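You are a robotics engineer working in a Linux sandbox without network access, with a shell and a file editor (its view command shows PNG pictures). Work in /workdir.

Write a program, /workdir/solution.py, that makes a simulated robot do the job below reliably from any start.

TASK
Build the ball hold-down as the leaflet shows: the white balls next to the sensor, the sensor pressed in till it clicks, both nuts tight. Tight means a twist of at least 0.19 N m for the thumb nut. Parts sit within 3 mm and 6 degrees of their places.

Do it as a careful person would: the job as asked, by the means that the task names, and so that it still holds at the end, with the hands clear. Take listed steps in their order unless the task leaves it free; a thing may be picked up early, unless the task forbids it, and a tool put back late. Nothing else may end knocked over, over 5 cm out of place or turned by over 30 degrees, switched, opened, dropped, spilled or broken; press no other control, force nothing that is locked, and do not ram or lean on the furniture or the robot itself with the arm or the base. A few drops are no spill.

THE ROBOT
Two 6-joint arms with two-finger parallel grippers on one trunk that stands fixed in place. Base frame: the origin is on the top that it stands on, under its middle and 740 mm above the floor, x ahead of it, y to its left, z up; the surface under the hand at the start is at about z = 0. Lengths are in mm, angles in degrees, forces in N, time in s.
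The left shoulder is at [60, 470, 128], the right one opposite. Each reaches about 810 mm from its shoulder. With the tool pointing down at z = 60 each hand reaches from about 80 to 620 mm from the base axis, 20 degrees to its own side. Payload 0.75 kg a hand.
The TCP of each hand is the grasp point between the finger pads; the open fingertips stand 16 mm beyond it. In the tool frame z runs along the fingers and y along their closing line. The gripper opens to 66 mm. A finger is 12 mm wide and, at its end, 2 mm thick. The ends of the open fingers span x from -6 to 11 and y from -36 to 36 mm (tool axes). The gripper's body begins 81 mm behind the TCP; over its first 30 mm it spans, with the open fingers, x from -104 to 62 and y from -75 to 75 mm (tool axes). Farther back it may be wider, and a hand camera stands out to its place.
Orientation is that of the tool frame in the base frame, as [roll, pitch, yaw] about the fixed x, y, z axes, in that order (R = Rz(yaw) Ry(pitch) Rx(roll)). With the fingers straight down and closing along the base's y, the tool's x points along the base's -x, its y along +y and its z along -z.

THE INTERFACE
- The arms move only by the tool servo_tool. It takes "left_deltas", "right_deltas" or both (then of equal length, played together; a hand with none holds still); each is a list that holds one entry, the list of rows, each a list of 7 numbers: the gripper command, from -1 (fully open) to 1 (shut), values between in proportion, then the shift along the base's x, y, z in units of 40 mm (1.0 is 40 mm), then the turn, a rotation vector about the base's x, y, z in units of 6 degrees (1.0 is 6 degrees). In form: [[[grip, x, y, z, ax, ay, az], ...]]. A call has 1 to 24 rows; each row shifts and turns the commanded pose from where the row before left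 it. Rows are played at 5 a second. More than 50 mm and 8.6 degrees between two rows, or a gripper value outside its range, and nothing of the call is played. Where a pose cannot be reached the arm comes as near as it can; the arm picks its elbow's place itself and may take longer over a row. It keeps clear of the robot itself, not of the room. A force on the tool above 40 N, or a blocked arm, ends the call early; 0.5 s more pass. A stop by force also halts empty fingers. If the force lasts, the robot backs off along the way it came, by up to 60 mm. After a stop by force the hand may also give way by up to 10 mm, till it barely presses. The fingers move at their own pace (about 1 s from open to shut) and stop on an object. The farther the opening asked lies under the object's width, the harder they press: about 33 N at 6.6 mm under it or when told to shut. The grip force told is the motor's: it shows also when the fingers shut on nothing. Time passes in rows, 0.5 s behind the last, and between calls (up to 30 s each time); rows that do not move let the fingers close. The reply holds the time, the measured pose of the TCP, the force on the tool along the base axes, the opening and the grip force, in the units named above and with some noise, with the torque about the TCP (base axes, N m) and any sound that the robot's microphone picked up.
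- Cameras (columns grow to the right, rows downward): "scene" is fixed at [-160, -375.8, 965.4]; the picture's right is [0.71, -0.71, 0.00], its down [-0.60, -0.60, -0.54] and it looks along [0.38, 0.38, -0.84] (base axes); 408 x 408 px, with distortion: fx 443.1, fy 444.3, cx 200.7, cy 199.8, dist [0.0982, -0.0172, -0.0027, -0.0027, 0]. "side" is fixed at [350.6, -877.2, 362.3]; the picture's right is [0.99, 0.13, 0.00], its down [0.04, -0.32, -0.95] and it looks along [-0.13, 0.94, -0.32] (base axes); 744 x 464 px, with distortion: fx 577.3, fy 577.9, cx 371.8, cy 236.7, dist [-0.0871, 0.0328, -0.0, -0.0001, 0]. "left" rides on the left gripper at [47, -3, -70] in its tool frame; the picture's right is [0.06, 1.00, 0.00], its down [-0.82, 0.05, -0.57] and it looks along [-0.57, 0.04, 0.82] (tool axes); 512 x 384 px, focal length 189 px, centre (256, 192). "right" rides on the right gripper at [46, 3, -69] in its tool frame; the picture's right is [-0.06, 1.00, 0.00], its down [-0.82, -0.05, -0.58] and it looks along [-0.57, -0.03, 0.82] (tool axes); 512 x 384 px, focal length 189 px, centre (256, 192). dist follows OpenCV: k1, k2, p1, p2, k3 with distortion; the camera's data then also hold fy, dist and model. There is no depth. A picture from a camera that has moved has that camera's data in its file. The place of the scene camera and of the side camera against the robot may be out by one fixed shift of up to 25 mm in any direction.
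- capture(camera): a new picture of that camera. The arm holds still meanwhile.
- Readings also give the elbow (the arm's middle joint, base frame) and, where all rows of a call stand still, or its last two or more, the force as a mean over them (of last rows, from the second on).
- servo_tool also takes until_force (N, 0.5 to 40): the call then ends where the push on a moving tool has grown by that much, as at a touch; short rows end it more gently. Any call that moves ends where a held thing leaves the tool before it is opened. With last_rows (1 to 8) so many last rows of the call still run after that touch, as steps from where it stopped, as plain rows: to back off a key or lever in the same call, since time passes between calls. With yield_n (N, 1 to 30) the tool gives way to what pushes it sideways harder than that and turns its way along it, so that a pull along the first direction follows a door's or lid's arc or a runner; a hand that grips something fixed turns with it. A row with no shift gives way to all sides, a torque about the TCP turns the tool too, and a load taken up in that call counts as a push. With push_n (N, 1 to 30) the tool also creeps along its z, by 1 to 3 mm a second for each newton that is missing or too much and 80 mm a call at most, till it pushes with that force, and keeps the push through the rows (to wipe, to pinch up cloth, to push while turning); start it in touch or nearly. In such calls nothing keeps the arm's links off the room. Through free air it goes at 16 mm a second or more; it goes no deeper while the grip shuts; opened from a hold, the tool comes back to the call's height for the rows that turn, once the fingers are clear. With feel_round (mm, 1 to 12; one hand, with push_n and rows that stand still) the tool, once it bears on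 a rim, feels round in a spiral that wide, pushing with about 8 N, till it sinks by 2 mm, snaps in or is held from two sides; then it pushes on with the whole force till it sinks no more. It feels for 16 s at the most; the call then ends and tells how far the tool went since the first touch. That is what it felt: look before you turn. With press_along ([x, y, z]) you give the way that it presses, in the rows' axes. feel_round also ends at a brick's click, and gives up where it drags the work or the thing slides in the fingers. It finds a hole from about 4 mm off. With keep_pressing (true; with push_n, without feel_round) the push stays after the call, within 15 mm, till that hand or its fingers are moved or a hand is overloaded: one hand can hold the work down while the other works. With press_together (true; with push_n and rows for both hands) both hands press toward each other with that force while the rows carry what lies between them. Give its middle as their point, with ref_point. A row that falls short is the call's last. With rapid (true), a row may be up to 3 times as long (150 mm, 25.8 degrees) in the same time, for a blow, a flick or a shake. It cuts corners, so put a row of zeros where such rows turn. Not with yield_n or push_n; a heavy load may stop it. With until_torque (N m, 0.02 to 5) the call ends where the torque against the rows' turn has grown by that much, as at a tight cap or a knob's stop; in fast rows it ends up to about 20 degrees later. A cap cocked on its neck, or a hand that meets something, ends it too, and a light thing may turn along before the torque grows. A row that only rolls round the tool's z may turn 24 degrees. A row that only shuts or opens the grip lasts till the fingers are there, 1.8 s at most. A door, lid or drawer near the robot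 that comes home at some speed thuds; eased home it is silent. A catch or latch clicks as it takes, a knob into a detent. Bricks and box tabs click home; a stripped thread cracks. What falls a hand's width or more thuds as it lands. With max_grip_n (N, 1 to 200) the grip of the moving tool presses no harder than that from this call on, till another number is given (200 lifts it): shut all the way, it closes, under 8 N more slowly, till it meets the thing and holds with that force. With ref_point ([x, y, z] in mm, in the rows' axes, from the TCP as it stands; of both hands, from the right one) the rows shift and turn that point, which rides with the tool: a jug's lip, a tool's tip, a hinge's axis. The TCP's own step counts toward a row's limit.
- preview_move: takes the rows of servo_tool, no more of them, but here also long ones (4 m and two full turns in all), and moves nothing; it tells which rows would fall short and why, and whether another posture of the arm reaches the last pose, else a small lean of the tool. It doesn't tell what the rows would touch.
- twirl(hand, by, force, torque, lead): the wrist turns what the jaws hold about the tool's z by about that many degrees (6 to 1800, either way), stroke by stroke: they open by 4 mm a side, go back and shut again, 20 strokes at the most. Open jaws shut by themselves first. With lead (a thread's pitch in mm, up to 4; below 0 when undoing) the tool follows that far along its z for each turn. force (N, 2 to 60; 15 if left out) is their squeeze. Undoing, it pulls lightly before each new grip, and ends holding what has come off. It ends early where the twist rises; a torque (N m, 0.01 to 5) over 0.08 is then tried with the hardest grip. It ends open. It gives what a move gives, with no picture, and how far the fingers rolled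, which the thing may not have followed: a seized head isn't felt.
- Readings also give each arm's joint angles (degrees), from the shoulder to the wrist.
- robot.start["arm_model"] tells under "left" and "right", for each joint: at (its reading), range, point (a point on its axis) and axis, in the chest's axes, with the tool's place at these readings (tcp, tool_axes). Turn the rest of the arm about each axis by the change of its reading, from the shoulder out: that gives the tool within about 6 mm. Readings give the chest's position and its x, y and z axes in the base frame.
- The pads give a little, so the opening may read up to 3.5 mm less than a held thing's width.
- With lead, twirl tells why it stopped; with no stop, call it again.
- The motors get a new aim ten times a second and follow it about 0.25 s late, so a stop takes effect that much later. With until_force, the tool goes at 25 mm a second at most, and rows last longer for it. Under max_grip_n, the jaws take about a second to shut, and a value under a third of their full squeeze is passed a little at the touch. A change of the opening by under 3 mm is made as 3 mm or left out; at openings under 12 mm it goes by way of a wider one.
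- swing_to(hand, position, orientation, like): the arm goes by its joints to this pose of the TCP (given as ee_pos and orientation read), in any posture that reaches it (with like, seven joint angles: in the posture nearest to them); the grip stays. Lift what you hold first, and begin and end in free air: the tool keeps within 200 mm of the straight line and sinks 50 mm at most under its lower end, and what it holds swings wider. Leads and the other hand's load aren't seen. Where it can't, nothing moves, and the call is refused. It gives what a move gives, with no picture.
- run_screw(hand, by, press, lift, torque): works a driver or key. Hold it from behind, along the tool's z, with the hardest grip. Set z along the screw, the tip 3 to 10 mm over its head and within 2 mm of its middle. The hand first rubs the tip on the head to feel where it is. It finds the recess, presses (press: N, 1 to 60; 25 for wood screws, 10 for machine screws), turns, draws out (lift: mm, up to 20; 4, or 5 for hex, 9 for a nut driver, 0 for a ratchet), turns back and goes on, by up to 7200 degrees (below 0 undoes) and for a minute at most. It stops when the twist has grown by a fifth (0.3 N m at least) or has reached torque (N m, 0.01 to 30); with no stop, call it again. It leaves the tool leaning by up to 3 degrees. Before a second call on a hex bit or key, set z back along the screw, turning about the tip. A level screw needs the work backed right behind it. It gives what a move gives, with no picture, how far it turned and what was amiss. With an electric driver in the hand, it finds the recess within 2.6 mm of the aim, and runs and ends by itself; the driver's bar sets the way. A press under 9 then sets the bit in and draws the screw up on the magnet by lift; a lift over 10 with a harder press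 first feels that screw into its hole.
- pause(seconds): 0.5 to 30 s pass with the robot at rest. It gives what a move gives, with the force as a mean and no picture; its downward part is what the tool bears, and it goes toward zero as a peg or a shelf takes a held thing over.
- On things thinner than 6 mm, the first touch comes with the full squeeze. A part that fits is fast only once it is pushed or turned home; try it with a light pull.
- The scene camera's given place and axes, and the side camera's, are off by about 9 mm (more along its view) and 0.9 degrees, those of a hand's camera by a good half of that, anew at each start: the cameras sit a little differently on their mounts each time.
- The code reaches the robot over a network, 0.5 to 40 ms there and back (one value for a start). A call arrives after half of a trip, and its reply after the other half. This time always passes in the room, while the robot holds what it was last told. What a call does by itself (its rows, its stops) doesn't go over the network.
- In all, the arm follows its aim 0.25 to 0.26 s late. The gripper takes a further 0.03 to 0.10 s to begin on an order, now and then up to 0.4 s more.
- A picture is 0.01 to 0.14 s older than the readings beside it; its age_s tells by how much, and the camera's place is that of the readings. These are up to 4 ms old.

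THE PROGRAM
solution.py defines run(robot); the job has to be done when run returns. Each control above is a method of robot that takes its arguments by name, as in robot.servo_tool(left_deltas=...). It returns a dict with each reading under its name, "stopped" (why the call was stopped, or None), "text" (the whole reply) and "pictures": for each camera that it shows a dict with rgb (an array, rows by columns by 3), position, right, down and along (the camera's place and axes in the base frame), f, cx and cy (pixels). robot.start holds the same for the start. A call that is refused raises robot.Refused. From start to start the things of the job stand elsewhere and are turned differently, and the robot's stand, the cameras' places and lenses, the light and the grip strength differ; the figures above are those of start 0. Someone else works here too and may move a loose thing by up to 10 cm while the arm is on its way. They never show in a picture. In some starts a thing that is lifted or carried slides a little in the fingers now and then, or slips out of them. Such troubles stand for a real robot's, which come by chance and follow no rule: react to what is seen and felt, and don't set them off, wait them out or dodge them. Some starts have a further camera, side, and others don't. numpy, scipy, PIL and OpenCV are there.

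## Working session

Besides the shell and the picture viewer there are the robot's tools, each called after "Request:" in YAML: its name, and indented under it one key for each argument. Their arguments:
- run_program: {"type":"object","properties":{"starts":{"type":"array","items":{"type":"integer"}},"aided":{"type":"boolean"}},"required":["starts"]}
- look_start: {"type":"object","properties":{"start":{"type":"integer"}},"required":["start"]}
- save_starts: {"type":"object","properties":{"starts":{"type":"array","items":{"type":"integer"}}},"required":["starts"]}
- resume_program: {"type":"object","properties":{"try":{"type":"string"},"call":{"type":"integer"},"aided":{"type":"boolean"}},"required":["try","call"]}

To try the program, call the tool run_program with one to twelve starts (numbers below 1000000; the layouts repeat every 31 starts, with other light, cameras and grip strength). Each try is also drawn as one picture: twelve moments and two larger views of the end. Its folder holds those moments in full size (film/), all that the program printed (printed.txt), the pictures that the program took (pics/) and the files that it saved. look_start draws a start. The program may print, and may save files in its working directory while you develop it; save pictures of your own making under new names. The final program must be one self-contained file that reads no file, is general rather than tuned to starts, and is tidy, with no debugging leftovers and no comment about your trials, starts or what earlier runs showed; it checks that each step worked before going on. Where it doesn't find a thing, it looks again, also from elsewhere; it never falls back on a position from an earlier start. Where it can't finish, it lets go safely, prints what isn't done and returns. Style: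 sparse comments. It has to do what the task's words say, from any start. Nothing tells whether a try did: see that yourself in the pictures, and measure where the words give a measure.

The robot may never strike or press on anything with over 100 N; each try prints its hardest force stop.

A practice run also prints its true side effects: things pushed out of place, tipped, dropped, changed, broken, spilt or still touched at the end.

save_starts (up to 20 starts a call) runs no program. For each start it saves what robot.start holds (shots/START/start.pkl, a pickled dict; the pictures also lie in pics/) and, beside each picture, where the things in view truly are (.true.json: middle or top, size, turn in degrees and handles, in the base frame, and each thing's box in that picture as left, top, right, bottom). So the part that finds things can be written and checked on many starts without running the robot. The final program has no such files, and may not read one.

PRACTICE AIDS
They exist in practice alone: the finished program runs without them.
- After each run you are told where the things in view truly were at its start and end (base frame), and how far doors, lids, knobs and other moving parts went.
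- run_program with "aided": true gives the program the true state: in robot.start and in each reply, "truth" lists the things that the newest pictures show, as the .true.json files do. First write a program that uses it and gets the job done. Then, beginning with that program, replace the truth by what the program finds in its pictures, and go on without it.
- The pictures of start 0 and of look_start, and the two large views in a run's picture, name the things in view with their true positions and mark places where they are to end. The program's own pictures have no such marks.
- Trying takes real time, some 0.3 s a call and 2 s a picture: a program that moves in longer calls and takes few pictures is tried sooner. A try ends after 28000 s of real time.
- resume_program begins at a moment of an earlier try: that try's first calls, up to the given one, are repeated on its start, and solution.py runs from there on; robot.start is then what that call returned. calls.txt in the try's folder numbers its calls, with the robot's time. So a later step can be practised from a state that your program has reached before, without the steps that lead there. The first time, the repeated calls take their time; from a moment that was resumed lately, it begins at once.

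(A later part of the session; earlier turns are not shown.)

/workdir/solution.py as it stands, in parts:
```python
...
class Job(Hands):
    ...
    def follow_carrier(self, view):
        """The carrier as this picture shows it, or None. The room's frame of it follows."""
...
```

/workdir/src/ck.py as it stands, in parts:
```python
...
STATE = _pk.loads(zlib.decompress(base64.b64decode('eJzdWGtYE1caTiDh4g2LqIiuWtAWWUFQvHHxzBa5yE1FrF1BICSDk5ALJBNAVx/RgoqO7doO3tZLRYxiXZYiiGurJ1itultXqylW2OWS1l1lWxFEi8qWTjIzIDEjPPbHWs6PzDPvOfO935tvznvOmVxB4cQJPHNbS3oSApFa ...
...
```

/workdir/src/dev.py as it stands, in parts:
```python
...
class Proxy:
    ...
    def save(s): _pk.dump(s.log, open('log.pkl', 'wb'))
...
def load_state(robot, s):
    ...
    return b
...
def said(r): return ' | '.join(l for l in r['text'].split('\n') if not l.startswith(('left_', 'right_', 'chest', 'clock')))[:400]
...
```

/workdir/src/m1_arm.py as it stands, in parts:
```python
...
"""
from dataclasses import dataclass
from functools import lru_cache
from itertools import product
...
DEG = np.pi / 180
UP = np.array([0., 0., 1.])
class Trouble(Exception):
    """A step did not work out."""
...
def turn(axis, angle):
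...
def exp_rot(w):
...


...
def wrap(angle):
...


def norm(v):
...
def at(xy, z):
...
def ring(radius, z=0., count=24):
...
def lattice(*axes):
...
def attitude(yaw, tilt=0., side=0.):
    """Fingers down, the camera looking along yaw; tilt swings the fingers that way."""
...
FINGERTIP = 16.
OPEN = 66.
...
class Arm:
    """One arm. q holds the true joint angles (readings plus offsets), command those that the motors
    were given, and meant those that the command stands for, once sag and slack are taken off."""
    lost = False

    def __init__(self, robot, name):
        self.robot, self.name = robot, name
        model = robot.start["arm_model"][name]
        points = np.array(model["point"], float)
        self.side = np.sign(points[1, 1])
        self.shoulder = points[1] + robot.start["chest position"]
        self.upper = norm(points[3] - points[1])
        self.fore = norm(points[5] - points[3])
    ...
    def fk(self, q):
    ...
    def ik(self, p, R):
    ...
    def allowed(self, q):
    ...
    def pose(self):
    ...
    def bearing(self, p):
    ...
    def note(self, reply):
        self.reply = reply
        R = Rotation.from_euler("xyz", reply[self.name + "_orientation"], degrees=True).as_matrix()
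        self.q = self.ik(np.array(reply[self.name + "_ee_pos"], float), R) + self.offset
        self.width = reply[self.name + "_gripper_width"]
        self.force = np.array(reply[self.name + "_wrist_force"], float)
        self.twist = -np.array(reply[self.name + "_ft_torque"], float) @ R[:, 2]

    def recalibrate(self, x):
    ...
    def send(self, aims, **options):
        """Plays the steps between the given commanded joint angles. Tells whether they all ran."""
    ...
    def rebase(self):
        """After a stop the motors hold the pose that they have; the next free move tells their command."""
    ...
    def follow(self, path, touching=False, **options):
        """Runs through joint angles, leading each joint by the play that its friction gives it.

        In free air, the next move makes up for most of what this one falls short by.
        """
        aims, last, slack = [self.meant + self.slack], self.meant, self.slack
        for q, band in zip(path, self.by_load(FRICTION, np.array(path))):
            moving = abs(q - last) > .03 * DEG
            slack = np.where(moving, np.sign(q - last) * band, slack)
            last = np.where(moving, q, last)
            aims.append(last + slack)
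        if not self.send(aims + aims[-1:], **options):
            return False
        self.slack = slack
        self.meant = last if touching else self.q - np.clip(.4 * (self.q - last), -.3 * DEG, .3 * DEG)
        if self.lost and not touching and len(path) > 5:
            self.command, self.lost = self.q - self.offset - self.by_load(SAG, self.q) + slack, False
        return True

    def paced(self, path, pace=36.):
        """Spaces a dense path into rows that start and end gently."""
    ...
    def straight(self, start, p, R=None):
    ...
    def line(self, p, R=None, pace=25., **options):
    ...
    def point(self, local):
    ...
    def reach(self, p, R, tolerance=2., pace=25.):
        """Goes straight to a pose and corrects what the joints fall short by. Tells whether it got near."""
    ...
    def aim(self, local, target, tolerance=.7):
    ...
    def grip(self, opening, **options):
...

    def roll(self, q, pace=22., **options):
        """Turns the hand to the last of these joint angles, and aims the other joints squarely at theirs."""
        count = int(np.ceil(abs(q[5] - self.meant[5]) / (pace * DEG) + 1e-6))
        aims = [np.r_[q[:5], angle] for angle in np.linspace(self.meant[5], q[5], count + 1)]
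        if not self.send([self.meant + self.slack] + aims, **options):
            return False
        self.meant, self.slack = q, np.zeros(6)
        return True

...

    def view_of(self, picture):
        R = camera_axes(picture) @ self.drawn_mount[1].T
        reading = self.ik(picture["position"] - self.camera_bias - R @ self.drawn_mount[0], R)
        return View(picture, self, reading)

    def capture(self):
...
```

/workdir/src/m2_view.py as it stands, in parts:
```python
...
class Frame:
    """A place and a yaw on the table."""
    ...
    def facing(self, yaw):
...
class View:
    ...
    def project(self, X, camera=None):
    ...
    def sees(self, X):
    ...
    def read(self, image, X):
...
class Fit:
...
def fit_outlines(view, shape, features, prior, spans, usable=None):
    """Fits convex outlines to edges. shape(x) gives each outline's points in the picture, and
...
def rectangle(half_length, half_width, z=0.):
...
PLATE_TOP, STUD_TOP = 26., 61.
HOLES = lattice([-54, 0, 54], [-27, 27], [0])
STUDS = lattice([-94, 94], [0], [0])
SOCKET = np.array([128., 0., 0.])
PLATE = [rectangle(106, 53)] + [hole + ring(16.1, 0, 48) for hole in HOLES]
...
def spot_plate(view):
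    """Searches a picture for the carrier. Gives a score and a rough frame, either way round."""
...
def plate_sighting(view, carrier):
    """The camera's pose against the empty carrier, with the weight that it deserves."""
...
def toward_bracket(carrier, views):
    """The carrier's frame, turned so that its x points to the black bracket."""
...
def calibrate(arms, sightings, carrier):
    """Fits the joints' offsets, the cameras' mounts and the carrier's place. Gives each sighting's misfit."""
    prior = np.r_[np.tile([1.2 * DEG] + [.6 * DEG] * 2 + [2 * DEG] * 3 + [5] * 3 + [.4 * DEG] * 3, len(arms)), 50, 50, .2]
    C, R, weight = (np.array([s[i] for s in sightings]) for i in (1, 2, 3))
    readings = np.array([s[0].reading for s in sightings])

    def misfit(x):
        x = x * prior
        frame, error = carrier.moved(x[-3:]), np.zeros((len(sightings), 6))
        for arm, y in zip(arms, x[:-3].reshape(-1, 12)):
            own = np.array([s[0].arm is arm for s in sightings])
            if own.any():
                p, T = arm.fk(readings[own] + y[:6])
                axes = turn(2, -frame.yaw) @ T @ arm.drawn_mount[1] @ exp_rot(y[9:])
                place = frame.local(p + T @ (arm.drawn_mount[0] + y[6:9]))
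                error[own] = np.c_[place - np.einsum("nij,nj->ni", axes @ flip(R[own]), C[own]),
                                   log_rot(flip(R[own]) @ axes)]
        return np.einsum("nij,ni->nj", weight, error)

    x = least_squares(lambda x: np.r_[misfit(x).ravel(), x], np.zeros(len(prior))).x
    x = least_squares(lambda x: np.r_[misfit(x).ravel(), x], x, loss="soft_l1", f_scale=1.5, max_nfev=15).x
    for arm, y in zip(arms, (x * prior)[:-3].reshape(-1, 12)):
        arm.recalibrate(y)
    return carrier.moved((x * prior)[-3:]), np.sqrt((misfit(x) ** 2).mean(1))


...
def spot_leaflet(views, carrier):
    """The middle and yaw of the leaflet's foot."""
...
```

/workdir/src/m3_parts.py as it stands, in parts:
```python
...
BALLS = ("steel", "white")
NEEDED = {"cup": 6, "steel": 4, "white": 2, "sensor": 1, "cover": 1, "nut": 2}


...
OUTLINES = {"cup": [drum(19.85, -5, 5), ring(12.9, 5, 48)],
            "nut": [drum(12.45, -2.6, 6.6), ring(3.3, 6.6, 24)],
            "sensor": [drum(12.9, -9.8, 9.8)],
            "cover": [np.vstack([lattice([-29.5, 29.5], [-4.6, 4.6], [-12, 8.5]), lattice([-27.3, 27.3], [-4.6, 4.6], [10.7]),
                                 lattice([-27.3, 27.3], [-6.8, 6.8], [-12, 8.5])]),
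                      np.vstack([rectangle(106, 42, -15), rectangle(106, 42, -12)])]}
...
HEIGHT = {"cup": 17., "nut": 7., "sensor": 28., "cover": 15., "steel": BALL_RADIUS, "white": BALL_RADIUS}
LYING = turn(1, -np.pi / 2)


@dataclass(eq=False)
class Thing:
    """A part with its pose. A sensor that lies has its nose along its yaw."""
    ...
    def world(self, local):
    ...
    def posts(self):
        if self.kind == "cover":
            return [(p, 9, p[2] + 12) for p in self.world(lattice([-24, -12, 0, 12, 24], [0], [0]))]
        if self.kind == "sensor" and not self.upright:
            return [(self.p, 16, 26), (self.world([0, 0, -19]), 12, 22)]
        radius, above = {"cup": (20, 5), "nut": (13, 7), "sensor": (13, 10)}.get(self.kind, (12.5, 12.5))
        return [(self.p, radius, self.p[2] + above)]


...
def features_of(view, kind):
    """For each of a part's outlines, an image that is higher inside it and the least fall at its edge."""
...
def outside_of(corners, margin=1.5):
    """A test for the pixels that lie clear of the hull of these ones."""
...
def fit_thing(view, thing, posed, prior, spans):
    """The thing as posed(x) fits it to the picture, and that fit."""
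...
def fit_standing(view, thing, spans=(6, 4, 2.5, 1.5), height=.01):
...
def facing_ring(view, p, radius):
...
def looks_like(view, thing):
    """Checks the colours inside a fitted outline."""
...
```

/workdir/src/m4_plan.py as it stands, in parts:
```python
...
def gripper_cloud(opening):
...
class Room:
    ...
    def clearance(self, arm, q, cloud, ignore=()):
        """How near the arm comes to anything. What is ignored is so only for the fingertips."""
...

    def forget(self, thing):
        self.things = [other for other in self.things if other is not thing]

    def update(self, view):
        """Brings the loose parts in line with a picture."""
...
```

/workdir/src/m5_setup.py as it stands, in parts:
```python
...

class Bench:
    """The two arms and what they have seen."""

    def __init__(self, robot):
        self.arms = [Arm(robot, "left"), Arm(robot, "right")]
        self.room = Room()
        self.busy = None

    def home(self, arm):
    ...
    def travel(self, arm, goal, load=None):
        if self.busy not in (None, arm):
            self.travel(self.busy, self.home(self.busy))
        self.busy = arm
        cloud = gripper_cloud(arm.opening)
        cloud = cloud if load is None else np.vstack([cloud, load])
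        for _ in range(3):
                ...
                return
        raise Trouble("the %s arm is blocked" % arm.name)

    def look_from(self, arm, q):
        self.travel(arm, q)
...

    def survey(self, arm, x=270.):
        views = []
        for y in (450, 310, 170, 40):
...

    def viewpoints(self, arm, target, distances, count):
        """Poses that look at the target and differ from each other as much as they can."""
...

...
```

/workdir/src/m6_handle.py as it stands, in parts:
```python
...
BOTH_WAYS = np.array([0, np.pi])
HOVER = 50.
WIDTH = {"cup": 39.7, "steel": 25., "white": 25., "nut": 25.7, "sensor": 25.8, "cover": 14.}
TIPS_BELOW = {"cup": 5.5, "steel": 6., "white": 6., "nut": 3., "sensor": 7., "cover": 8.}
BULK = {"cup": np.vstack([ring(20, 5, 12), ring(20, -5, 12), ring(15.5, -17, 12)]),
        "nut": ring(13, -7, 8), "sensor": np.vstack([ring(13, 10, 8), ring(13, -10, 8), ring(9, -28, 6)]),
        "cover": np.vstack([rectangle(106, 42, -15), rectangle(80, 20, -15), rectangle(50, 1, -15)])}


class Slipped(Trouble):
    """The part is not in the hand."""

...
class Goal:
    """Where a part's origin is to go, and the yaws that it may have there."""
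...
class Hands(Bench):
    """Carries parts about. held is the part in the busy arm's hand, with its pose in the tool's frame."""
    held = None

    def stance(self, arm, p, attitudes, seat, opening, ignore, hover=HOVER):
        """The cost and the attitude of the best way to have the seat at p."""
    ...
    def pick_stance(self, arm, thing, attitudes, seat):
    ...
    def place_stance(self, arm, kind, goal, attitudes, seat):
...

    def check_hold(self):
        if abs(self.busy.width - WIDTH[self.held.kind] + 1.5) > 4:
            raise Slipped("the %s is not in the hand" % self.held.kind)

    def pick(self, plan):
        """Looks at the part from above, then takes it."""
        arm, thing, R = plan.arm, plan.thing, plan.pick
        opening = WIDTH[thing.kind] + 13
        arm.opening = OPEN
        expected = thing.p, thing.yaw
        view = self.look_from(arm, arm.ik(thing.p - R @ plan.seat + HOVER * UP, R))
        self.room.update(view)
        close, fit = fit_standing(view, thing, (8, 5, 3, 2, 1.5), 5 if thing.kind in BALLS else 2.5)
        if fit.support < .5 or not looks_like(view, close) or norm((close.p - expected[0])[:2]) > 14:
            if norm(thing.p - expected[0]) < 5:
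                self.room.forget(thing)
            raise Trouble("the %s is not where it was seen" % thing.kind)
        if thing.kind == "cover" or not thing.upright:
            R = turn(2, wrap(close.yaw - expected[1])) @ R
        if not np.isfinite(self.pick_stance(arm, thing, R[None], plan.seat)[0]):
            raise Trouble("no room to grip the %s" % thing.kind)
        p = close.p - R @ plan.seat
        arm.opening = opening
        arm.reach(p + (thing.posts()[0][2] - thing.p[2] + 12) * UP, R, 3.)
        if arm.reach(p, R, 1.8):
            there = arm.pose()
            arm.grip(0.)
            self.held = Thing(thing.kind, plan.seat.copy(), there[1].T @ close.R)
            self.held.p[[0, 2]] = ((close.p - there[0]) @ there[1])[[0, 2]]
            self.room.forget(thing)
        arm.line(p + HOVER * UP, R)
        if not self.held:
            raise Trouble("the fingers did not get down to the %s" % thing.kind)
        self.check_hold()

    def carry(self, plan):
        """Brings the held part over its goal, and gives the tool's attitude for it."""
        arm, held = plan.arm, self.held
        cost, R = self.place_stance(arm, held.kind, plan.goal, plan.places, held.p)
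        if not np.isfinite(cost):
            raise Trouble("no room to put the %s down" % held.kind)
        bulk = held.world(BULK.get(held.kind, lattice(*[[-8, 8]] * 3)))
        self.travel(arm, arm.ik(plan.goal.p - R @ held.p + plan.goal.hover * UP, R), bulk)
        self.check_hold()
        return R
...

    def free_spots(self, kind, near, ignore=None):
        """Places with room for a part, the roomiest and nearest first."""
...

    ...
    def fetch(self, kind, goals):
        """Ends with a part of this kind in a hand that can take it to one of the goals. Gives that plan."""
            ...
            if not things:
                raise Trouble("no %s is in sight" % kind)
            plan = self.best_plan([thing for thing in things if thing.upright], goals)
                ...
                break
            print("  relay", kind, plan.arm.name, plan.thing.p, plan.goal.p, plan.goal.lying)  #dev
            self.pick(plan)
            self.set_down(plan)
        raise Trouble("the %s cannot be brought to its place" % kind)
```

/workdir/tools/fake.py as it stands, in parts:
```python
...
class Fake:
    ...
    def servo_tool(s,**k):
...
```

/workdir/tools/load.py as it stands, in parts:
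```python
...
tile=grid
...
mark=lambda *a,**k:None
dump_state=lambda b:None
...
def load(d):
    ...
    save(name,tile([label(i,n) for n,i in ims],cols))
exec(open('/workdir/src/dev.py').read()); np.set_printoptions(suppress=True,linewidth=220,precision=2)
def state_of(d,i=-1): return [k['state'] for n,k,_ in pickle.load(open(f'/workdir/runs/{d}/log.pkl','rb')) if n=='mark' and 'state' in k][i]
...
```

```bash
cd /workdir; grep -h "^cal" runs/0*/printed.txt | head -12; cat > src/m7_job.py <<'EOF'


# ---------------------------------------------------------------- building the parts in

PLACES = {"cup": HOLES + 5 * UP, "steel": HOLES[:4] - 3 * UP, "white": HOLES[4:] - 3 * UP,
          "sensor": [SOCKET + 10 * UP], "cover": [29 * UP], "nut": STUDS + 32 * UP}
BALL_DROP = 22.
STUD_MOUTH = 36.5


class Fitter(Hands):
    """Takes the held part from above its place into it."""

    def take_aim(self, plan, R, height):
        """Looks at the carrier and the held part from just above the goal. Gives the carrier as seen."""
        for lift in (height, height + 45):
            plan.arm.reach(self.room.carrier.world(plan.goal.place) - R @ self.held.p + lift * UP, R, 4.)
            view = plan.arm.capture()
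            self.check_hold()
            carrier = self.room.follow_carrier(view, self.held)
            if carrier:
                self.inspect_hold(view)
                return carrier
        raise Trouble("the carrier is not where it was")

    def tip_in(self, arm, R, foot, mouth, depth):
        """Tips the held part so that one edge of its foot dips into a hole, slides it to the wall and rights it."""
        high = np.cross(R[:, 1], UP)
        high *= np.sign(high @ (mouth - arm.shoulder))
        tipped = exp_rot(np.cross(high, UP) * 8 * DEG) @ R
        start = mouth + 2.5 * high
        arm.reach(start + 6 * UP - tipped @ foot, tipped, 2.5)
        arm.aim(foot, start, 1.)
        path = [arm.meant]
        for p, axes, pace in ((start - 3 * UP, tipped, 3.), (mouth - 2.5 * high - 6 * UP, tipped, 3.),
                              (mouth - 9 * UP, R, 4.), (mouth - (depth + 2) * UP, R, 4.)):
            path += list(arm.paced(arm.straight(path[-1], p - axes @ foot, axes), pace))
        arm.follow(path[1:], touching=True)
        log("in", arm.point(foot) - mouth)  #dev
        return (mouth - arm.point(foot))[2] > .5 * depth

    def work_down(self, arm, R, foot, mouth, depth, circles=0):
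        """Lowers the held part from the mouth by about depth. Where it is held up, it circles under a light push."""
        arm.reach(mouth + 3.5 * UP - R @ foot, R, 1.5)
        arm.aim(foot, mouth, .6)
        sunk, stalls = (mouth - arm.point(foot))[2], 0
        p, R = arm.fk(arm.meant)
        mouth_meant = p + R @ foot + sunk * UP
        trail = [arm.point(foot) - mouth]  #dev
        while sunk < depth - 2.5 and stalls < circles + 2:
            level = mouth_meant - min(max(sunk, -1) + (7 if stalls == 1 else 5), depth + 4) * UP
            path = list(arm.paced(arm.straight(arm.meant, level - R @ foot, R), 3.))
            for a in np.arange(1, 17) * np.pi / 8 if stalls > 1 else []:
                radius = 1.6 * stalls * min(1, a, 6.4 - a)
                turned = turn(2, .4 * DEG * radius * np.sin(2 * a)) @ R
                path.append(arm.ik(level + radius * turn(2, a)[:, 0] - turned @ foot, turned))
            arm.follow(path, touching=True)
            self.check_hold()
            before, sunk = max(sunk, -1), (mouth - arm.point(foot))[2]
            stalls = stalls + 1 if sunk < before + 1.5 else 0
            trail.append(arm.point(foot) - mouth)  #dev
        log("down", self.held.kind, *np.array(trail) @ R * [1, 1, -1])  #dev
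        return sunk >= depth - 4.5

    def fit_cup(self, plan, R):
        for _ in range(4):
            mouth = self.take_aim(plan, R, 26.).world(at(plan.goal.place, 0))
            if self.tip_in(plan.arm, self.righted(R), self.held.world([0, 0, -17]), mouth, 12.):
                return self.let_go()
        raise Trouble("the cup does not go in")

    def fit_ball(self, plan, R):
        over = self.take_aim(plan, R, BALL_DROP + 16).world(plan.goal.place + BALL_DROP * UP)
        plan.arm.reach(over - R @ self.held.p, R, 2.)
        plan.arm.aim(self.held.p, over, 1.5)
        self.check_hold()
        self.let_go()

    def fit_sensor(self, plan, R):
        arm = plan.arm
        arm.clicked = False
        for _ in range(5):
            mouth = self.take_aim(plan, R, 28.).world(SOCKET)
            if self.work_down(arm, self.righted(R), self.held.world([0, 0, -28]), mouth, 14., 2):
                for push in (14, 20, 26, 32):
                    if not arm.clicked:
                        arm.press(push)
                        log("pressed", push, arm.point(self.held.world([0, 0, -28])) - mouth, arm.clicked)  #dev
                self.sensor_clicked = arm.clicked
                return self.let_go(7., plan.goal.hover)
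        raise Trouble("the sensor does not go in")

    def fit_cover(self, plan, R):
        for _ in range(5):
            carrier = self.take_aim(plan, R, 32.)
            yaw = Frame(carrier.p, carrier.yaw).facing(Thing("cover", None, R @ self.held.R).yaw).yaw
            R = turn(2, yaw) @ self.held.R.T
            if self.work_down(plan.arm, R, self.held.world([0, 0, -15]), carrier.world(STUD_MOUTH * UP), 20.5, 2):
                return self.let_go(12., plan.goal.hover)
        raise Trouble("the cover does not go onto the studs")

    def fit_nut(self, plan, R):
        for probe in ((0, 0), (0, 0), (1.3, 0), (-1.3, 0), (0, 1.3), (0, -1.3)):
            mouth = self.take_aim(plan, R, 18.).world(at(plan.goal.place, STUD_MOUTH)) + R @ at(probe, 0)
            if self.work_down(plan.arm, self.righted(R), self.held.world([0, 0, -7]), mouth, 10.5):
                return self.let_go(12., plan.goal.hover)
        raise Trouble("the nut does not go onto the stud")


# ---------------------------------------------------------------- the nuts

NUT_SEAT = np.array([0., 0., 13.])
NUT_OPENING = 36.
SEATED_NUT = 26.
ROLL_FRICTION = .03
TIGHT, TWIST_AIMED_AT = .215, .26


class Screwer(Fitter):
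    """Turns a nut down stroke by stroke with the wrist. Twists are in N m."""

    def sweep(self, arm, p):
        """The first and the last roll of the longest stroke that this arm has room for round a nut at p."""
        rolls = np.arange(-150, 151, 10) * DEG
        q = arm.ik(p + NUT_SEAT + np.array([[0.], [24.]]) * UP, np.array([attitude(0.)] * 2))
        poses = np.c_[np.tile(q[0, :5], (len(rolls), 1)), rolls]
        clear = self.room.clearance(arm, poses, gripper_cloud(NUT_OPENING), ("plate", "studs", "fitted")) > 5
        clear &= arm.allowed(poses) & arm.allowed(np.r_[q[1, :5], 0])
        runs = [run for run in np.split(rolls, np.flatnonzero(np.diff(clear)) + 1) if clear[rolls == run[0]]]
        run = max(runs, key=len, default=[0.])
        return run[0], run[-1]

    def above(self, arm, p, roll):
        return np.r_[arm.ik(p + NUT_SEAT, attitude(0.))[:5], roll]

    def grasp_nut(self, arm, nut):
        """Centres the open fingers on a nut on its stud and shuts them. Gives the nut as seen."""
        for _ in range(3):
            view = arm.capture()
            self.room.follow_carrier(view)
            nut, fit = fit_standing(view, nut, (12, 8, 5, 3, 2, 1.5), 2.5)
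            if fit.support < .45:
                raise Trouble("the nut is not seen on its stud")
            p, R = arm.fk(self.above(arm, nut.p, arm.meant[5]))
            error = arm.pose()[0] - p
            if norm(error[:2]) > 3 or abs(error[2]) > 1.7 or arm.pose()[1][2, 2] > -np.cos(1.6 * DEG):
                arm.reach(p, R, 1.7, 12.)
            if norm(error) < 8:
                break
        arm.aim(NUT_SEAT, nut.p)
        arm.grip(0.)
        if not arm.holds("nut"):
            raise Trouble("the fingers miss the nut")
        return nut

    def run_down(self, arm, last):
        """Turns the nut until the stroke ends. Tells whether it met resistance before that."""
        while arm.meant[5] < last - DEG:
            free = arm.roll(min(last, arm.meant[5] + 152 * DEG), 8., holding=True, until_torque=.13)
            if not free or arm.twist > .13:
                return True
        return False

    def draw_up(self, arm, last):
        """Turns the nut on in small steps, until it is tight or the fingers slip. Gives the twist that it took."""
        twists, best = [0.], 0.
        while arm.meant[5] < last + 6 * DEG and len(twists) < 14 and best < TWIST_AIMED_AT:
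            arm.roll(arm.meant[5] + 4 * DEG, holding=True)
            twists.append(arm.twist - ROLL_FRICTION)
            best = max(best, np.mean(twists[-2:]))
            if len(twists) > 3 and np.mean(twists[-2:]) < max(.07, best - .07):
                break
        log("twists", *("%.2f" % t for t in twists[1:]), truths("carrier"))  #dev
        return best

    def screw_down(self, place):
        nut = Thing("nut", self.room.carrier.world(place), np.eye(3))
        sweeps = {arm: self.sweep(arm, at(nut.p, PLATE_TOP + SEATED_NUT)) for arm in self.arms}
        arm = max(self.arms, key=lambda arm: np.ptp(sweeps[arm]) - norm(nut.p - arm.shoulder) / 300)
        first, last = sweeps[arm]
        if last - first < 50 * DEG:
            raise Trouble("there is no room to turn the nut")
        arm.opening = NUT_OPENING
        self.travel(arm, self.above(arm, nut.p + 24 * UP, first))
        carrier = self.room.follow_carrier(arm.capture())
        nut.p = carrier.world(place) if carrier else nut.p
        turned, tries = 0., 0
        while turned < 20 * np.pi and tries < 5:
            nut = self.grasp_nut(arm, nut)
            place[2] = nut.p[2] - PLATE_TOP
            twist = 0.
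            while twist < .1 and self.run_down(arm, last):
                twist = self.draw_up(arm, last)
            log("stroke", arm.name, "%.0f..%.0f z %.1f" % (first / DEG, arm.q[5] / DEG, nut.p[2]), arm.point(NUT_SEAT) - nut.p, truths("carrier"))  #dev
            turned, tries = turned + arm.q[5] - first, tries + (twist >= .1)
            arm.grip(NUT_OPENING)
            if twist >= TIGHT and place[2] < SEATED_NUT + 3:
                return self.lift(arm, HOVER)
            arm.roll(first)
        raise Trouble("the nut does not get tight")


# ---------------------------------------------------------------- the job

class Job(Screwer):
    sensor_clicked = False

    def vacant(self, kind):
        taken = [thing.p for thing in self.room.fitted if thing.kind == kind]
        return [place for place in PLACES[kind] if all(norm((p - place)[:2]) > 1 for p in taken)]

    def lacking(self, kind):
        return sum(thing.kind == kind for thing in self.room.things) < len(self.vacant(kind))

    def confirm(self, view, kind, place):
        """Counts a part as built in if the picture shows it in its place."""
        part = Thing(kind, np.array(place), np.eye(3))
        self.room.fitted.append(part)
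        carrier = self.room.follow_carrier(view)
        if not (carrier and sits_there(view, Thing(kind, carrier.world(place), carrier.R))):
            self.room.fitted.remove(part)
        return part in self.room.fitted

    def take_stock(self, kind, near):
        """Finds the carrier and the parts of this kind again, beginning near a point."""
        self.room.update(self.overlook(at(near, 0), 240.))
        view = self.find_carrier_again()
        for place in self.vacant(kind):
            self.confirm(view, kind, place)
        self.room.update(view)
        for spot in sorted(SEARCH_SPOTS, key=lambda spot: norm(spot - near)):
            if self.lacking(kind):
                self.room.update(self.overlook(spot, 240.))

    def goals(self, kind):
        wishes = {"cup": dict(ignore=("plate",)),
                  "sensor": dict(ignore=("plate",), hover=33., tilts=(0, 10, 20, -12)),
                  "cover": dict(ignore=("plate", "fitted"), hover=35., yaws=self.room.carrier.yaw + BOTH_WAYS),
                  "nut": dict(ignore=("plate", "studs"), hover=24., tilts=(0,))}.get(kind, dict(ignore=("plate", "fitted")))
        rise = BALL_DROP * UP * (kind in BALLS)
        return [Goal(self.room.carrier.world(place + rise), place=place, **wishes) for place in self.vacant(kind)]

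    def fill(self, kind):
        """Builds in all parts of a kind."""
        install = {"cup": self.fit_cup, "sensor": self.fit_sensor, "cover": self.fit_cover,
                   "nut": self.fit_nut}.get(kind, self.fit_ball)
        upset = self.lacking(kind)
        for _ in range(len(PLACES[kind]) + 8):
            try:
                if upset:
                    near = self.busy.pose()[0]
                    self.empty_hand()
                    self.take_stock(kind, near)
                if self.vacant(kind):
                    plan = self.fetch(kind, self.goals(kind))
                    mark("fetched", kind=kind, arm=plan.arm.name, place=plan.goal.place, state=dump_state(self))  #dev
                    install(plan, self.carry(plan))
                    if not self.confirm(plan.arm.capture(), kind, plan.goal.place):
                        raise Trouble("the %s is not seen in its place" % NAMES[kind])
                if not self.vacant(kind):
                    return
                upset = False
            except Trouble as trouble:
                print(trouble)
                log("  at", self.busy.name, self.busy.pose()[0], self.busy.width, said(self.busy.reply))  #dev
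                upset = True
        raise Trouble("gave up on the %s" % NAMES[kind])

    def tighten(self, nut):
        for _ in range(4):
            try:
                return self.screw_down(nut.p)
            except Trouble as trouble:
                print(trouble)
                self.busy.grip(NUT_OPENING)
                self.lift(self.busy, HOVER)
                self.find_carrier_again()
        raise Trouble("gave up on tightening a nut")

    def tighten_nuts(self):
        for nut in [thing for thing in self.room.fitted if thing.kind == "nut"][::-1]:
            self.tighten(nut)

    def steps(self):
        return [("finding the carrier", self.set_up)] + [
            ("the %s" % NAMES[kind] + "s" * (len(PLACES[kind]) > 1), partial(self.fill, kind)) for kind in PLACES] + [
            ("tightening the nuts", self.tighten_nuts)]

    def stand_clear(self):
        self.empty_hand()
        for arm in sorted(self.arms, key=lambda arm: arm is not self.busy):
            self.travel(arm, self.home(arm))


def run(robot):
    job = Job(robot)
    steps = job.steps()
    try:
        while steps:
            steps[0][1]()
            mark("state", kind=steps[0][0], state=dump_state(job))  #dev
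            log(steps[0][0], truths("carrier"))  #dev
            steps.pop(0)
    except (Trouble, robot.Refused) as trouble:
        print(trouble)
    try:
        job.stand_clear()
    except (Trouble, robot.Refused) as trouble:
        print("not done: standing clear,", trouble)
    left = [name for name, _ in steps] + ["the sensor's click"] * (not job.sensor_clicked)
    print("not done: " + ", ".join(left) if left else "done")
EOF
python - <<'EOF'
def sub(f,a,b):
    s=open(f).read(); assert s.count(a)==1,(f,a); open(f,'w').write(s.replace(a,b))
def cut(f,a,b,new):
    s=open(f).read(); i=s.index(a); j=s.index(b,i) if b else len(s); open(f,'w').write(s[:i]+new+s[j:])
f='src/m1_arm.py'
sub(f,'from dataclasses import dataclass\nfrom functools import lru_cache','from dataclasses import dataclass, replace\nfrom functools import lru_cache, partial')
sub(f,'    lost = False\n','    lost = clicked = False\n')
sub(f,'''        self.force = np.array(reply[self.name + "_wrist_force"], float)
''','''        self.force = np.array(reply[self.name + "_wrist_force"], float)  #dev
        self.clicked |= any(word in str(reply.get("heard")) for word in ("snap", "click"))
''')
sub(f,'''        aims, last, slack = [self.meant + self.slack], self.meant, self.slack
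''','''        resting = (abs(np.array(path) - self.meant) <= .03 * DEG).all(0)
        aims, last, slack = [self.meant + self.slack], self.meant, np.where(resting, 0, self.slack)
''')
cut(f,'    def roll(self','    def view_of','''    def holds(self, kind):
        return abs(self.width - WIDTH[kind] + 1.5) < 4

    def roll(self, angle, pace=22., holding=False, **options):
        """Turns the last joint alone. Tells whether it got there."""
        count = int(np.ceil(abs(angle - self.meant[5]) / (pace * DEG) + 1e-6))
        aims = [np.r_[self.meant[:5], roll] for roll in np.linspace(self.meant[5], angle, count + 1)]
        if not self.send([self.meant + self.slack] + aims, **options):
            return False
        self.meant, self.slack = aims[-1] if holding else np.r_[self.q[:5], angle], np.zeros(6)
        return True

    def press(self, push):
        still = [[1 - 2 * self.opening / OPEN] + [0.] * 6] * 6
        self.note(self.robot.servo_tool(**{self.name + "_deltas": [still]}, push_n=push, press_along=[0, 0, -1]))
        self.rebase()

''')
f='src/m3_parts.py'
sub(f,'NEEDED = {"cup": 6, "steel": 4, "white": 2, "sensor": 1, "cover": 1, "nut": 2}\n','''NAMES = {"cup": "cup", "steel": "steel ball", "white": "white ball", "sensor": "sensor", "cover": "cover", "nut": "nut"}
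WIDTH = {"cup": 39.7, "steel": 25., "white": 25., "nut": 25.7, "sensor": 25.8, "cover": 14.}
''')
sub(f,'''LYING = turn(1, -np.pi / 2)
''','''BULK = {"cup": np.vstack([ring(20, 5, 12), ring(20, -5, 12), ring(15.5, -17, 12)]),
        "nut": np.vstack([ring(13, 7, 8), ring(13, -3, 8), ring(8, -7, 8)]),
        "sensor": np.vstack([ring(13, 10, 8), ring(13, -10, 8), ring(9, -28, 6)]),
        "cover": np.vstack([rectangle(106, 42, -15), rectangle(80, 20, -15), rectangle(50, 1, -15)]),
        **dict.fromkeys(BALLS, lattice(*[[-9, 9]] * 3))}
LYING = turn(1, -np.pi / 2)
''')
sub(f,'''            return [(p, 9, p[2] + 12) for p in self.world(lattice([-24, -12, 0, 12, 24], [0], [0]))]
''','''            return ([(p, 9, p[2] + 12) for p in self.world(lattice([-24, -12, 0, 12, 24], [0], [0]))] +
                    [(p, 23, p[2]) for p in self.world(lattice(np.linspace(-85, 85, 6), [-21, 21], [-11]))])
''')
s=open(f).read().rstrip('\n')+'''


def locate_carrier(view, carrier, fitted, held):
    """The carrier as this picture shows it, as a Thing, or None if it is not near the given frame."""
    cups = [thing for thing in fitted if thing.kind == "cup"]
    empty = [i for i, hole in enumerate(HOLES) if all(norm((cup.p - hole)[:2]) > 5 for cup in cups)]
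    marks = [] if any(thing.kind == "cover" for thing in fitted) else cups
    marks = marks + [thing for thing in fitted if thing.kind == "sensor"]
    parts = [PLATE[0]] + [PLATE[1 + i] for i in empty] + [thing.world(OUTLINES[thing.kind][0]) for thing in marks]
    features = [(view.light, .06)] + [(-view.light, .06)] * len(empty) + [features_of(view, t.kind)[0] for t in marks]
    usable = None
    if held:
        p, R = view.tool
        solid = OUTLINES["cover"][0] if held.kind == "cover" else BULK[held.kind]
        usable = outside_of(view.project(p + held.world(solid) @ R.T), 5)

    def placed(x):
        return Thing("carrier", carrier.origin + x[:3], turn(2, carrier.yaw) @ exp_rot(x[3:]))

    fit = fit_outlines(view, lambda x: [view.project(placed(x).world(part)) for part in parts], features,
                       [4, 4, 1.5, .006, .006, .03], (10, 6, 3, 2, 1.5), usable)
    mark("plate", x=fit.x, support=fit.support, matched=fit.matched, seen=fit.seen)  #dev
    return placed(fit.x) if fit.support > .5 and fit.matched.sum() > 60 else None


def sits_there(view, part):
    """Whether the picture shows a built-in part at this pose."""
    if part.kind in BALLS:
        inside = np.vstack([facing_ring(view, part.p + 4 * UP, radius) for radius in (1, 2.5, 4, 5.5)])
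        middle, bright = np.percentile(view.read(view.light + .7 * view.red, inside), [50, 75])
        mark("sits", kind=part.kind, middle=middle, bright=bright)  #dev
        return view.sees(inside).all() and bright > .42 and (middle > 1.3) == (part.kind == "white")
    found, fit = fit_standing(view, part, (8, 5, 3, 2, 1.5), 2.5)
    off = found.p - part.p
    mark("sits", kind=part.kind, off=off, support=fit.support, exposure=fit.exposure)  #dev
    return fit.support > .5 and fit.exposure > .3 and norm(off[:2]) < 3.5 and -5 < off[2] < (6 if part.kind == "nut" else 3)
'''
open(f,'w').write(s)
f='src/m4_plan.py'
sub(f,'''    def forget(self, thing):''','''    def follow_carrier(self, view, held=None, reach=25.):
        """The carrier as this picture shows it, or None if it is not within reach of where it was."""
        seen = locate_carrier(view, self.carrier, self.fitted, held)
        if not seen:
            rough = spot_plate(view)[1]
            if rough and norm(rough.origin - self.carrier.origin) < reach:
                seen = locate_carrier(view, rough.facing(self.carrier.yaw), self.fitted, held)
        if seen:
            self.carrier = Frame(at(seen.p, PLATE_TOP), seen.yaw)
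        return seen

    def forget(self, thing):''')
f='src/m5_setup.py'
sub(f,'''class Bench:''','''SEARCH_SPOTS = lattice([80, 240, 400, 560], np.linspace(-475, 475, 6), [0])


class Bench:''')
sub(f,'''                return
        raise Trouble("the %s arm is blocked" % arm.name)
''','''                return
            if load is not None:
                break
        raise Trouble("the %s arm was stopped on its way" % arm.name)

    def lift(self, arm, height):
        p, R = arm.pose()
        for share in (1., .6, .3):
            if arm.allowed(arm.ik(p + share * height * UP, R)):
                return arm.line(p + share * height * UP, R)
''')
cut(f,'    def viewpoints',None,'''    def viewpoints(self, arm, target, distances):
        """Joint angles with which the hand's camera has the target in plain view."""
        yaw, tilt, side, distance = lattice(np.arange(-90, 91, 30), [-15, 5, 25], [-18, 0, 18], distances).T
        R = attitude(arm.bearing(target) + yaw * DEG, tilt * DEG, side * DEG)
        offset = arm.mount[0] + distance[:, None] * [-.12, 0, 1]
        q = arm.ik(target - np.einsum("nij,nj->ni", R, offset), R)
        q = q[arm.allowed(q)]
        return q[self.room.clearance(arm, q, gripper_cloud(OPEN)) > 45] if len(q) else q

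    def varied_views(self, arm, target, count):
        q, chosen = self.viewpoints(arm, target, [200, 290]), []
        while len(chosen) < min(count, len(q)):
            spread = norm((q[:, None] - np.array(chosen or [q.mean(0)])) * [1, 2, 1.5, 1.5, 1.5, .6])
            chosen.append(q[spread.min(1).argmax()])
        return [self.look_from(arm, q) for q in sorted(chosen, key=lambda q: q[5] * arm.side)]

    def overlook(self, target, distance, roll=0.):
        """A picture of the target from as straight above as may be; failing that, from where the hand is."""
        choices = []
        for arm in self.arms:
            for q in self.viewpoints(arm, target, [distance]):
                tilt = np.arccos(-arm.fk(q)[1][2, 2])
                choices.append((tilt + .15 * abs(q[5] - roll) + .25 * (arm is not self.busy), arm, q))
        if not choices:
            return self.busy.capture()
        _, arm, q = min(choices, key=lambda choice: choice[0])
        arm.opening = OPEN
        return self.look_from(arm, q)

    def find_carrier_again(self):
        """Gives a picture of the carrier from above."""
        for distance, roll in ((200., 0.), (280., 1.), (280., -1.)):
            view = self.overlook(self.room.carrier.origin, distance, roll)
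            if self.room.follow_carrier(view, reach=160.):
                return view
        raise Trouble("the carrier is not in sight")

    def get_bearings(self, x):
        """Looks over the table and calibrates both arms on the carrier. Gives the pictures, if they agree."""
        left, right = self.arms
        self.travel(left, self.home(left))
        views = self.survey(right, x) + self.survey(left, x)
        score, carrier = max(map(spot_plate, views), key=lambda found: found[0])
        if score < .1:
            return None
        self.room.carrier = carrier
        foot = max(self.room.leaflet.origin[0], carrier.world(rectangle(106, 53))[:, 0].max() + 20)
        self.room.leaflet = Frame(np.array([foot, 0., 0.]))
        for arm in self.arms:
            views += self.varied_views(arm, carrier.origin, 7)
        frames = [spot_plate(view)[1] for view in views]
        sightings = [frame and plate_sighting(view, frame.facing(carrier.yaw)) for view, frame in zip(views, frames)]
        sightings = [sighting for sighting in sightings if sighting]
        if min(sum(sighting[0].arm is arm for sighting in sightings) for arm in self.arms) < 3:
            return None
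        corrections, self.room.carrier, misfit = calibrate(self.arms, sightings, carrier)
        log("cal", len(misfit), np.percentile(misfit, [50, 85, 100]))  #dev
        if np.percentile(misfit, 85) > 3:
            return None
        for arm, correction in zip(self.arms, corrections):
            arm.recalibrate(correction)
        return views

    def set_up(self):
        views = self.get_bearings(270.) or self.get_bearings(230.) or self.get_bearings(290.)
        if not views:
            raise Trouble("the carrier is not seen well enough")
        for view in views:
            view.place()
        self.room.carrier = toward_bracket(self.room.carrier, views)
        self.room.leaflet = spot_leaflet(views, self.room.carrier) or self.room.leaflet
        for view in views:
            self.room.update(view)
''')
sub(f,'def survey(self, arm, x=270.):','def survey(self, arm, x):')
f='src/m2_view.py'
sub(f,'''    for arm, y in zip(arms, (x * prior)[:-3].reshape(-1, 12)):
        arm.recalibrate(y)
    return carrier.moved''','''    return (x * prior)[:-3].reshape(-1, 12), carrier.moved''')
sub(f,"and the carrier's place. Gives each sighting's misfit.","and the carrier's place. Also gives each sighting's misfit.")
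f='src/m6_handle.py'
cut(f,'WIDTH = {','TIPS_BELOW','')
cut(f,'BULK = {','@dataclass','\n\n')
sub(f,'    held = None\n\n','    held = plan = None\n\n')
cut(f,'    def check_hold','    def pick(self','''    def check_hold(self):
        if not self.busy.holds(self.held.kind):
            raise Trouble("the %s is not in the hand" % NAMES[self.held.kind])

    def inspect_hold(self, view):
        """Measures how the part sits between the fingers."""
        p, R = view.tool
        held = Thing(self.held.kind, p + R @ self.held.p, R @ self.held.R)
        thing, fit = fit_thing(view, held, lambda x: (held.p + R @ x[:3], exp_rot(R @ x[3:]) @ held.R),
                               [2.5, 1, 1.5, .004, .08, .01], (10, 6, 3, 2, 1.5))
        mark("hand", x=fit.x, support=fit.support, held=vars(self.held))  #dev
        if fit.support > .5:
            self.held = Thing(held.kind, (thing.p - p) @ R, R.T @ thing.R)
        if held.kind not in BALLS and thing.R[2, 2] < np.cos(18 * DEG):
            raise Trouble("the %s has turned between the fingers" % NAMES[held.kind])
        if held.kind == "nut" and self.held.p[2] > FINGERTIP + 1:
            raise Trouble("the nut hangs by its edge")

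    def righted(self, R):
        """The attitude near R in which the held part stands straight."""
        return exp_rot(R[:, 1] * (np.cross((R @ self.held.R)[:, 2], UP) @ R[:, 1])) @ R

''')
cut(f,'    def pick(self','    def free_spots','''    def pick(self, plan):
        """Looks at the part from above, then takes it."""
        arm, thing, R, name = plan.arm, plan.thing, plan.pick, NAMES[plan.thing.kind]
        arm.opening = OPEN
        expected = thing.p, thing.yaw
        view = self.look_from(arm, arm.ik(thing.p - R @ plan.seat + HOVER * UP, R))
        self.room.update(view)
        close, fit = fit_standing(view, thing, (8, 5, 3, 2, 1.5), 5 if thing.kind in BALLS else 2.5)
        if fit.support < .5 or not looks_like(view, close) or norm((close.p - expected[0])[:2]) > 14:
            if norm(thing.p - expected[0]) < 5:
                self.room.forget(thing)
            raise Trouble("the %s is not where it was seen" % name)
        if thing.kind == "cover" or not thing.upright:
            R = turn(2, wrap(close.yaw - expected[1])) @ R
        if not np.isfinite(self.pick_stance(arm, thing, R[None], plan.seat)[0]):
            raise Trouble("there is no room to grip the %s" % name)
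        p = close.p - R @ plan.seat
        arm.opening = WIDTH[thing.kind] + 13
        arm.reach(p + (thing.posts()[0][2] - thing.p[2] + 12) * UP, R, 3.)
        self.room.forget(thing)
        if not arm.reach(p, R, 1.8):
            raise Trouble("the fingers did not get down to the %s" % name)
        there, axes = arm.pose()
        arm.grip(0.)
        if not arm.holds(thing.kind):
            arm.grip(WIDTH[thing.kind] + 13)
            raise Trouble("the fingers missed the %s" % name)
        self.held, self.plan = Thing(thing.kind, (close.p - there) @ axes * [1, 0, 1], axes.T @ close.R), plan
        arm.line(p + HOVER * UP, R)
        self.check_hold()

    def carry(self, plan):
        """Brings the held part over its goal, and gives the tool's attitude for it."""
        arm, held = plan.arm, self.held
        cost, R = self.place_stance(arm, held.kind, plan.goal, plan.places, held.p)
        if not np.isfinite(cost):
            raise Trouble("there is no room to put the %s down" % NAMES[held.kind])
        self.travel(arm, arm.ik(plan.goal.p - R @ held.p + plan.goal.hover * UP, R), held.world(BULK[held.kind]))
        self.check_hold()
        return R

    def let_go(self, spare=7., lift=HOVER):
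        self.busy.grip(max(self.busy.width, WIDTH[self.held.kind]) + spare)
        self.held = None
        self.lift(self.busy, lift)

    def set_down(self, plan):
        arm, R = plan.arm, self.carry(plan)
        if not plan.goal.lying and self.held.kind not in BALLS:
            R = self.righted(R)
        p = plan.goal.p - R @ self.held.p
        arm.reach(p + 9 * UP, R, 3.)
        arm.line(p - 4 * UP, R, 5., touching=True)
        thing = Thing(self.held.kind, plan.goal.p, R @ self.held.R, trust=2)
        thing.R = turn(2, thing.yaw) @ (LYING if plan.goal.lying else np.eye(3))
        self.let_go(14.)
        self.room.things.append(thing)

    def empty_hand(self):
        """Raises the busy hand, and stands what it still holds on a free spot of the table."""
        arm, plan = self.busy, self.plan
        self.lift(arm, max(0., 100 - arm.pose()[0][2]))
        if self.held:
            arm.grip(0.)
        if self.held and arm.holds(self.held.kind):
            kind = self.held.kind
            for spot in self.free_spots(kind, arm.pose()[0]):
                goal = Goal(at(spot, 13.) if plan.goal.lying else spot, ("table",), lying=plan.goal.lying)
                if np.isfinite(self.place_stance(arm, kind, goal, plan.places, self.held.p)[0]):
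                    return self.set_down(replace(plan, goal=goal))
            raise Trouble("there is no free spot for the %s" % NAMES[kind])
        self.held = None
        arm.grip(OPEN)

''')
sub(f,'''            print("  relay", kind''','''            log("relay", kind''')
sub(f,'raise Trouble("no %s is in sight" % kind)','raise Trouble("no %s is in sight" % NAMES[kind])')
sub(f,'its place" % kind)','its place" % NAMES[kind])')
f='src/dev.py'
s=open(f).read()+'''def log(*a): print(' ', ROBOT.n, *a)
def truths(name): return ' '.join('[%d %d %d y%d t%d]' % (*t['centre'], t['yaw'], t['tilt']) for t in ROBOT.truth or [] if name in t['name'])
_run = run
def run(robot):
    global ROBOT, Job
    ROBOT = Proxy(robot)
    if 'STATE' in globals():
        job = load_state(ROBOT, STATE); job.sensor_clicked = True; rest = job.steps()[FIRST_STEP:]; job.steps = lambda: rest; Job = lambda robot: job
    try: _run(ROBOT)
    except Exception: _tb.print_exc()
    finally: ROBOT.save()
'''
open(f,'w').write(s)
sub('tools/load.py',"exec(open('/workdir/src/dev.py').read());","exec(open('/workdir/src/dev.py').read()); log=lambda *a:None;")
EOF
touch src/x0.py; ./build.sh x0.py; python -m pyflakes solution.py 2>/dev/null | head
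```

```text
cal 21 [1.4 1.7 4. ]
cal 21 [1.2 1.9 2. ]
cal 20 [1.2 2.1 5. ]
cal 21 [1.4 1.8 2.2]
cal 20 [1.2 1.9 2. ]
cal 19 [1.9 2.4 2.7]
cal 20 [1.2 2.1 2.9]
cal 21 [1.3 1.7 1.9]
cal 19 [1.8 2.3 2.7]
cal 21 [1.4 2.  2.1]
cal 19 [1.9 2.4 2.7]
1735 ../solution.py
```

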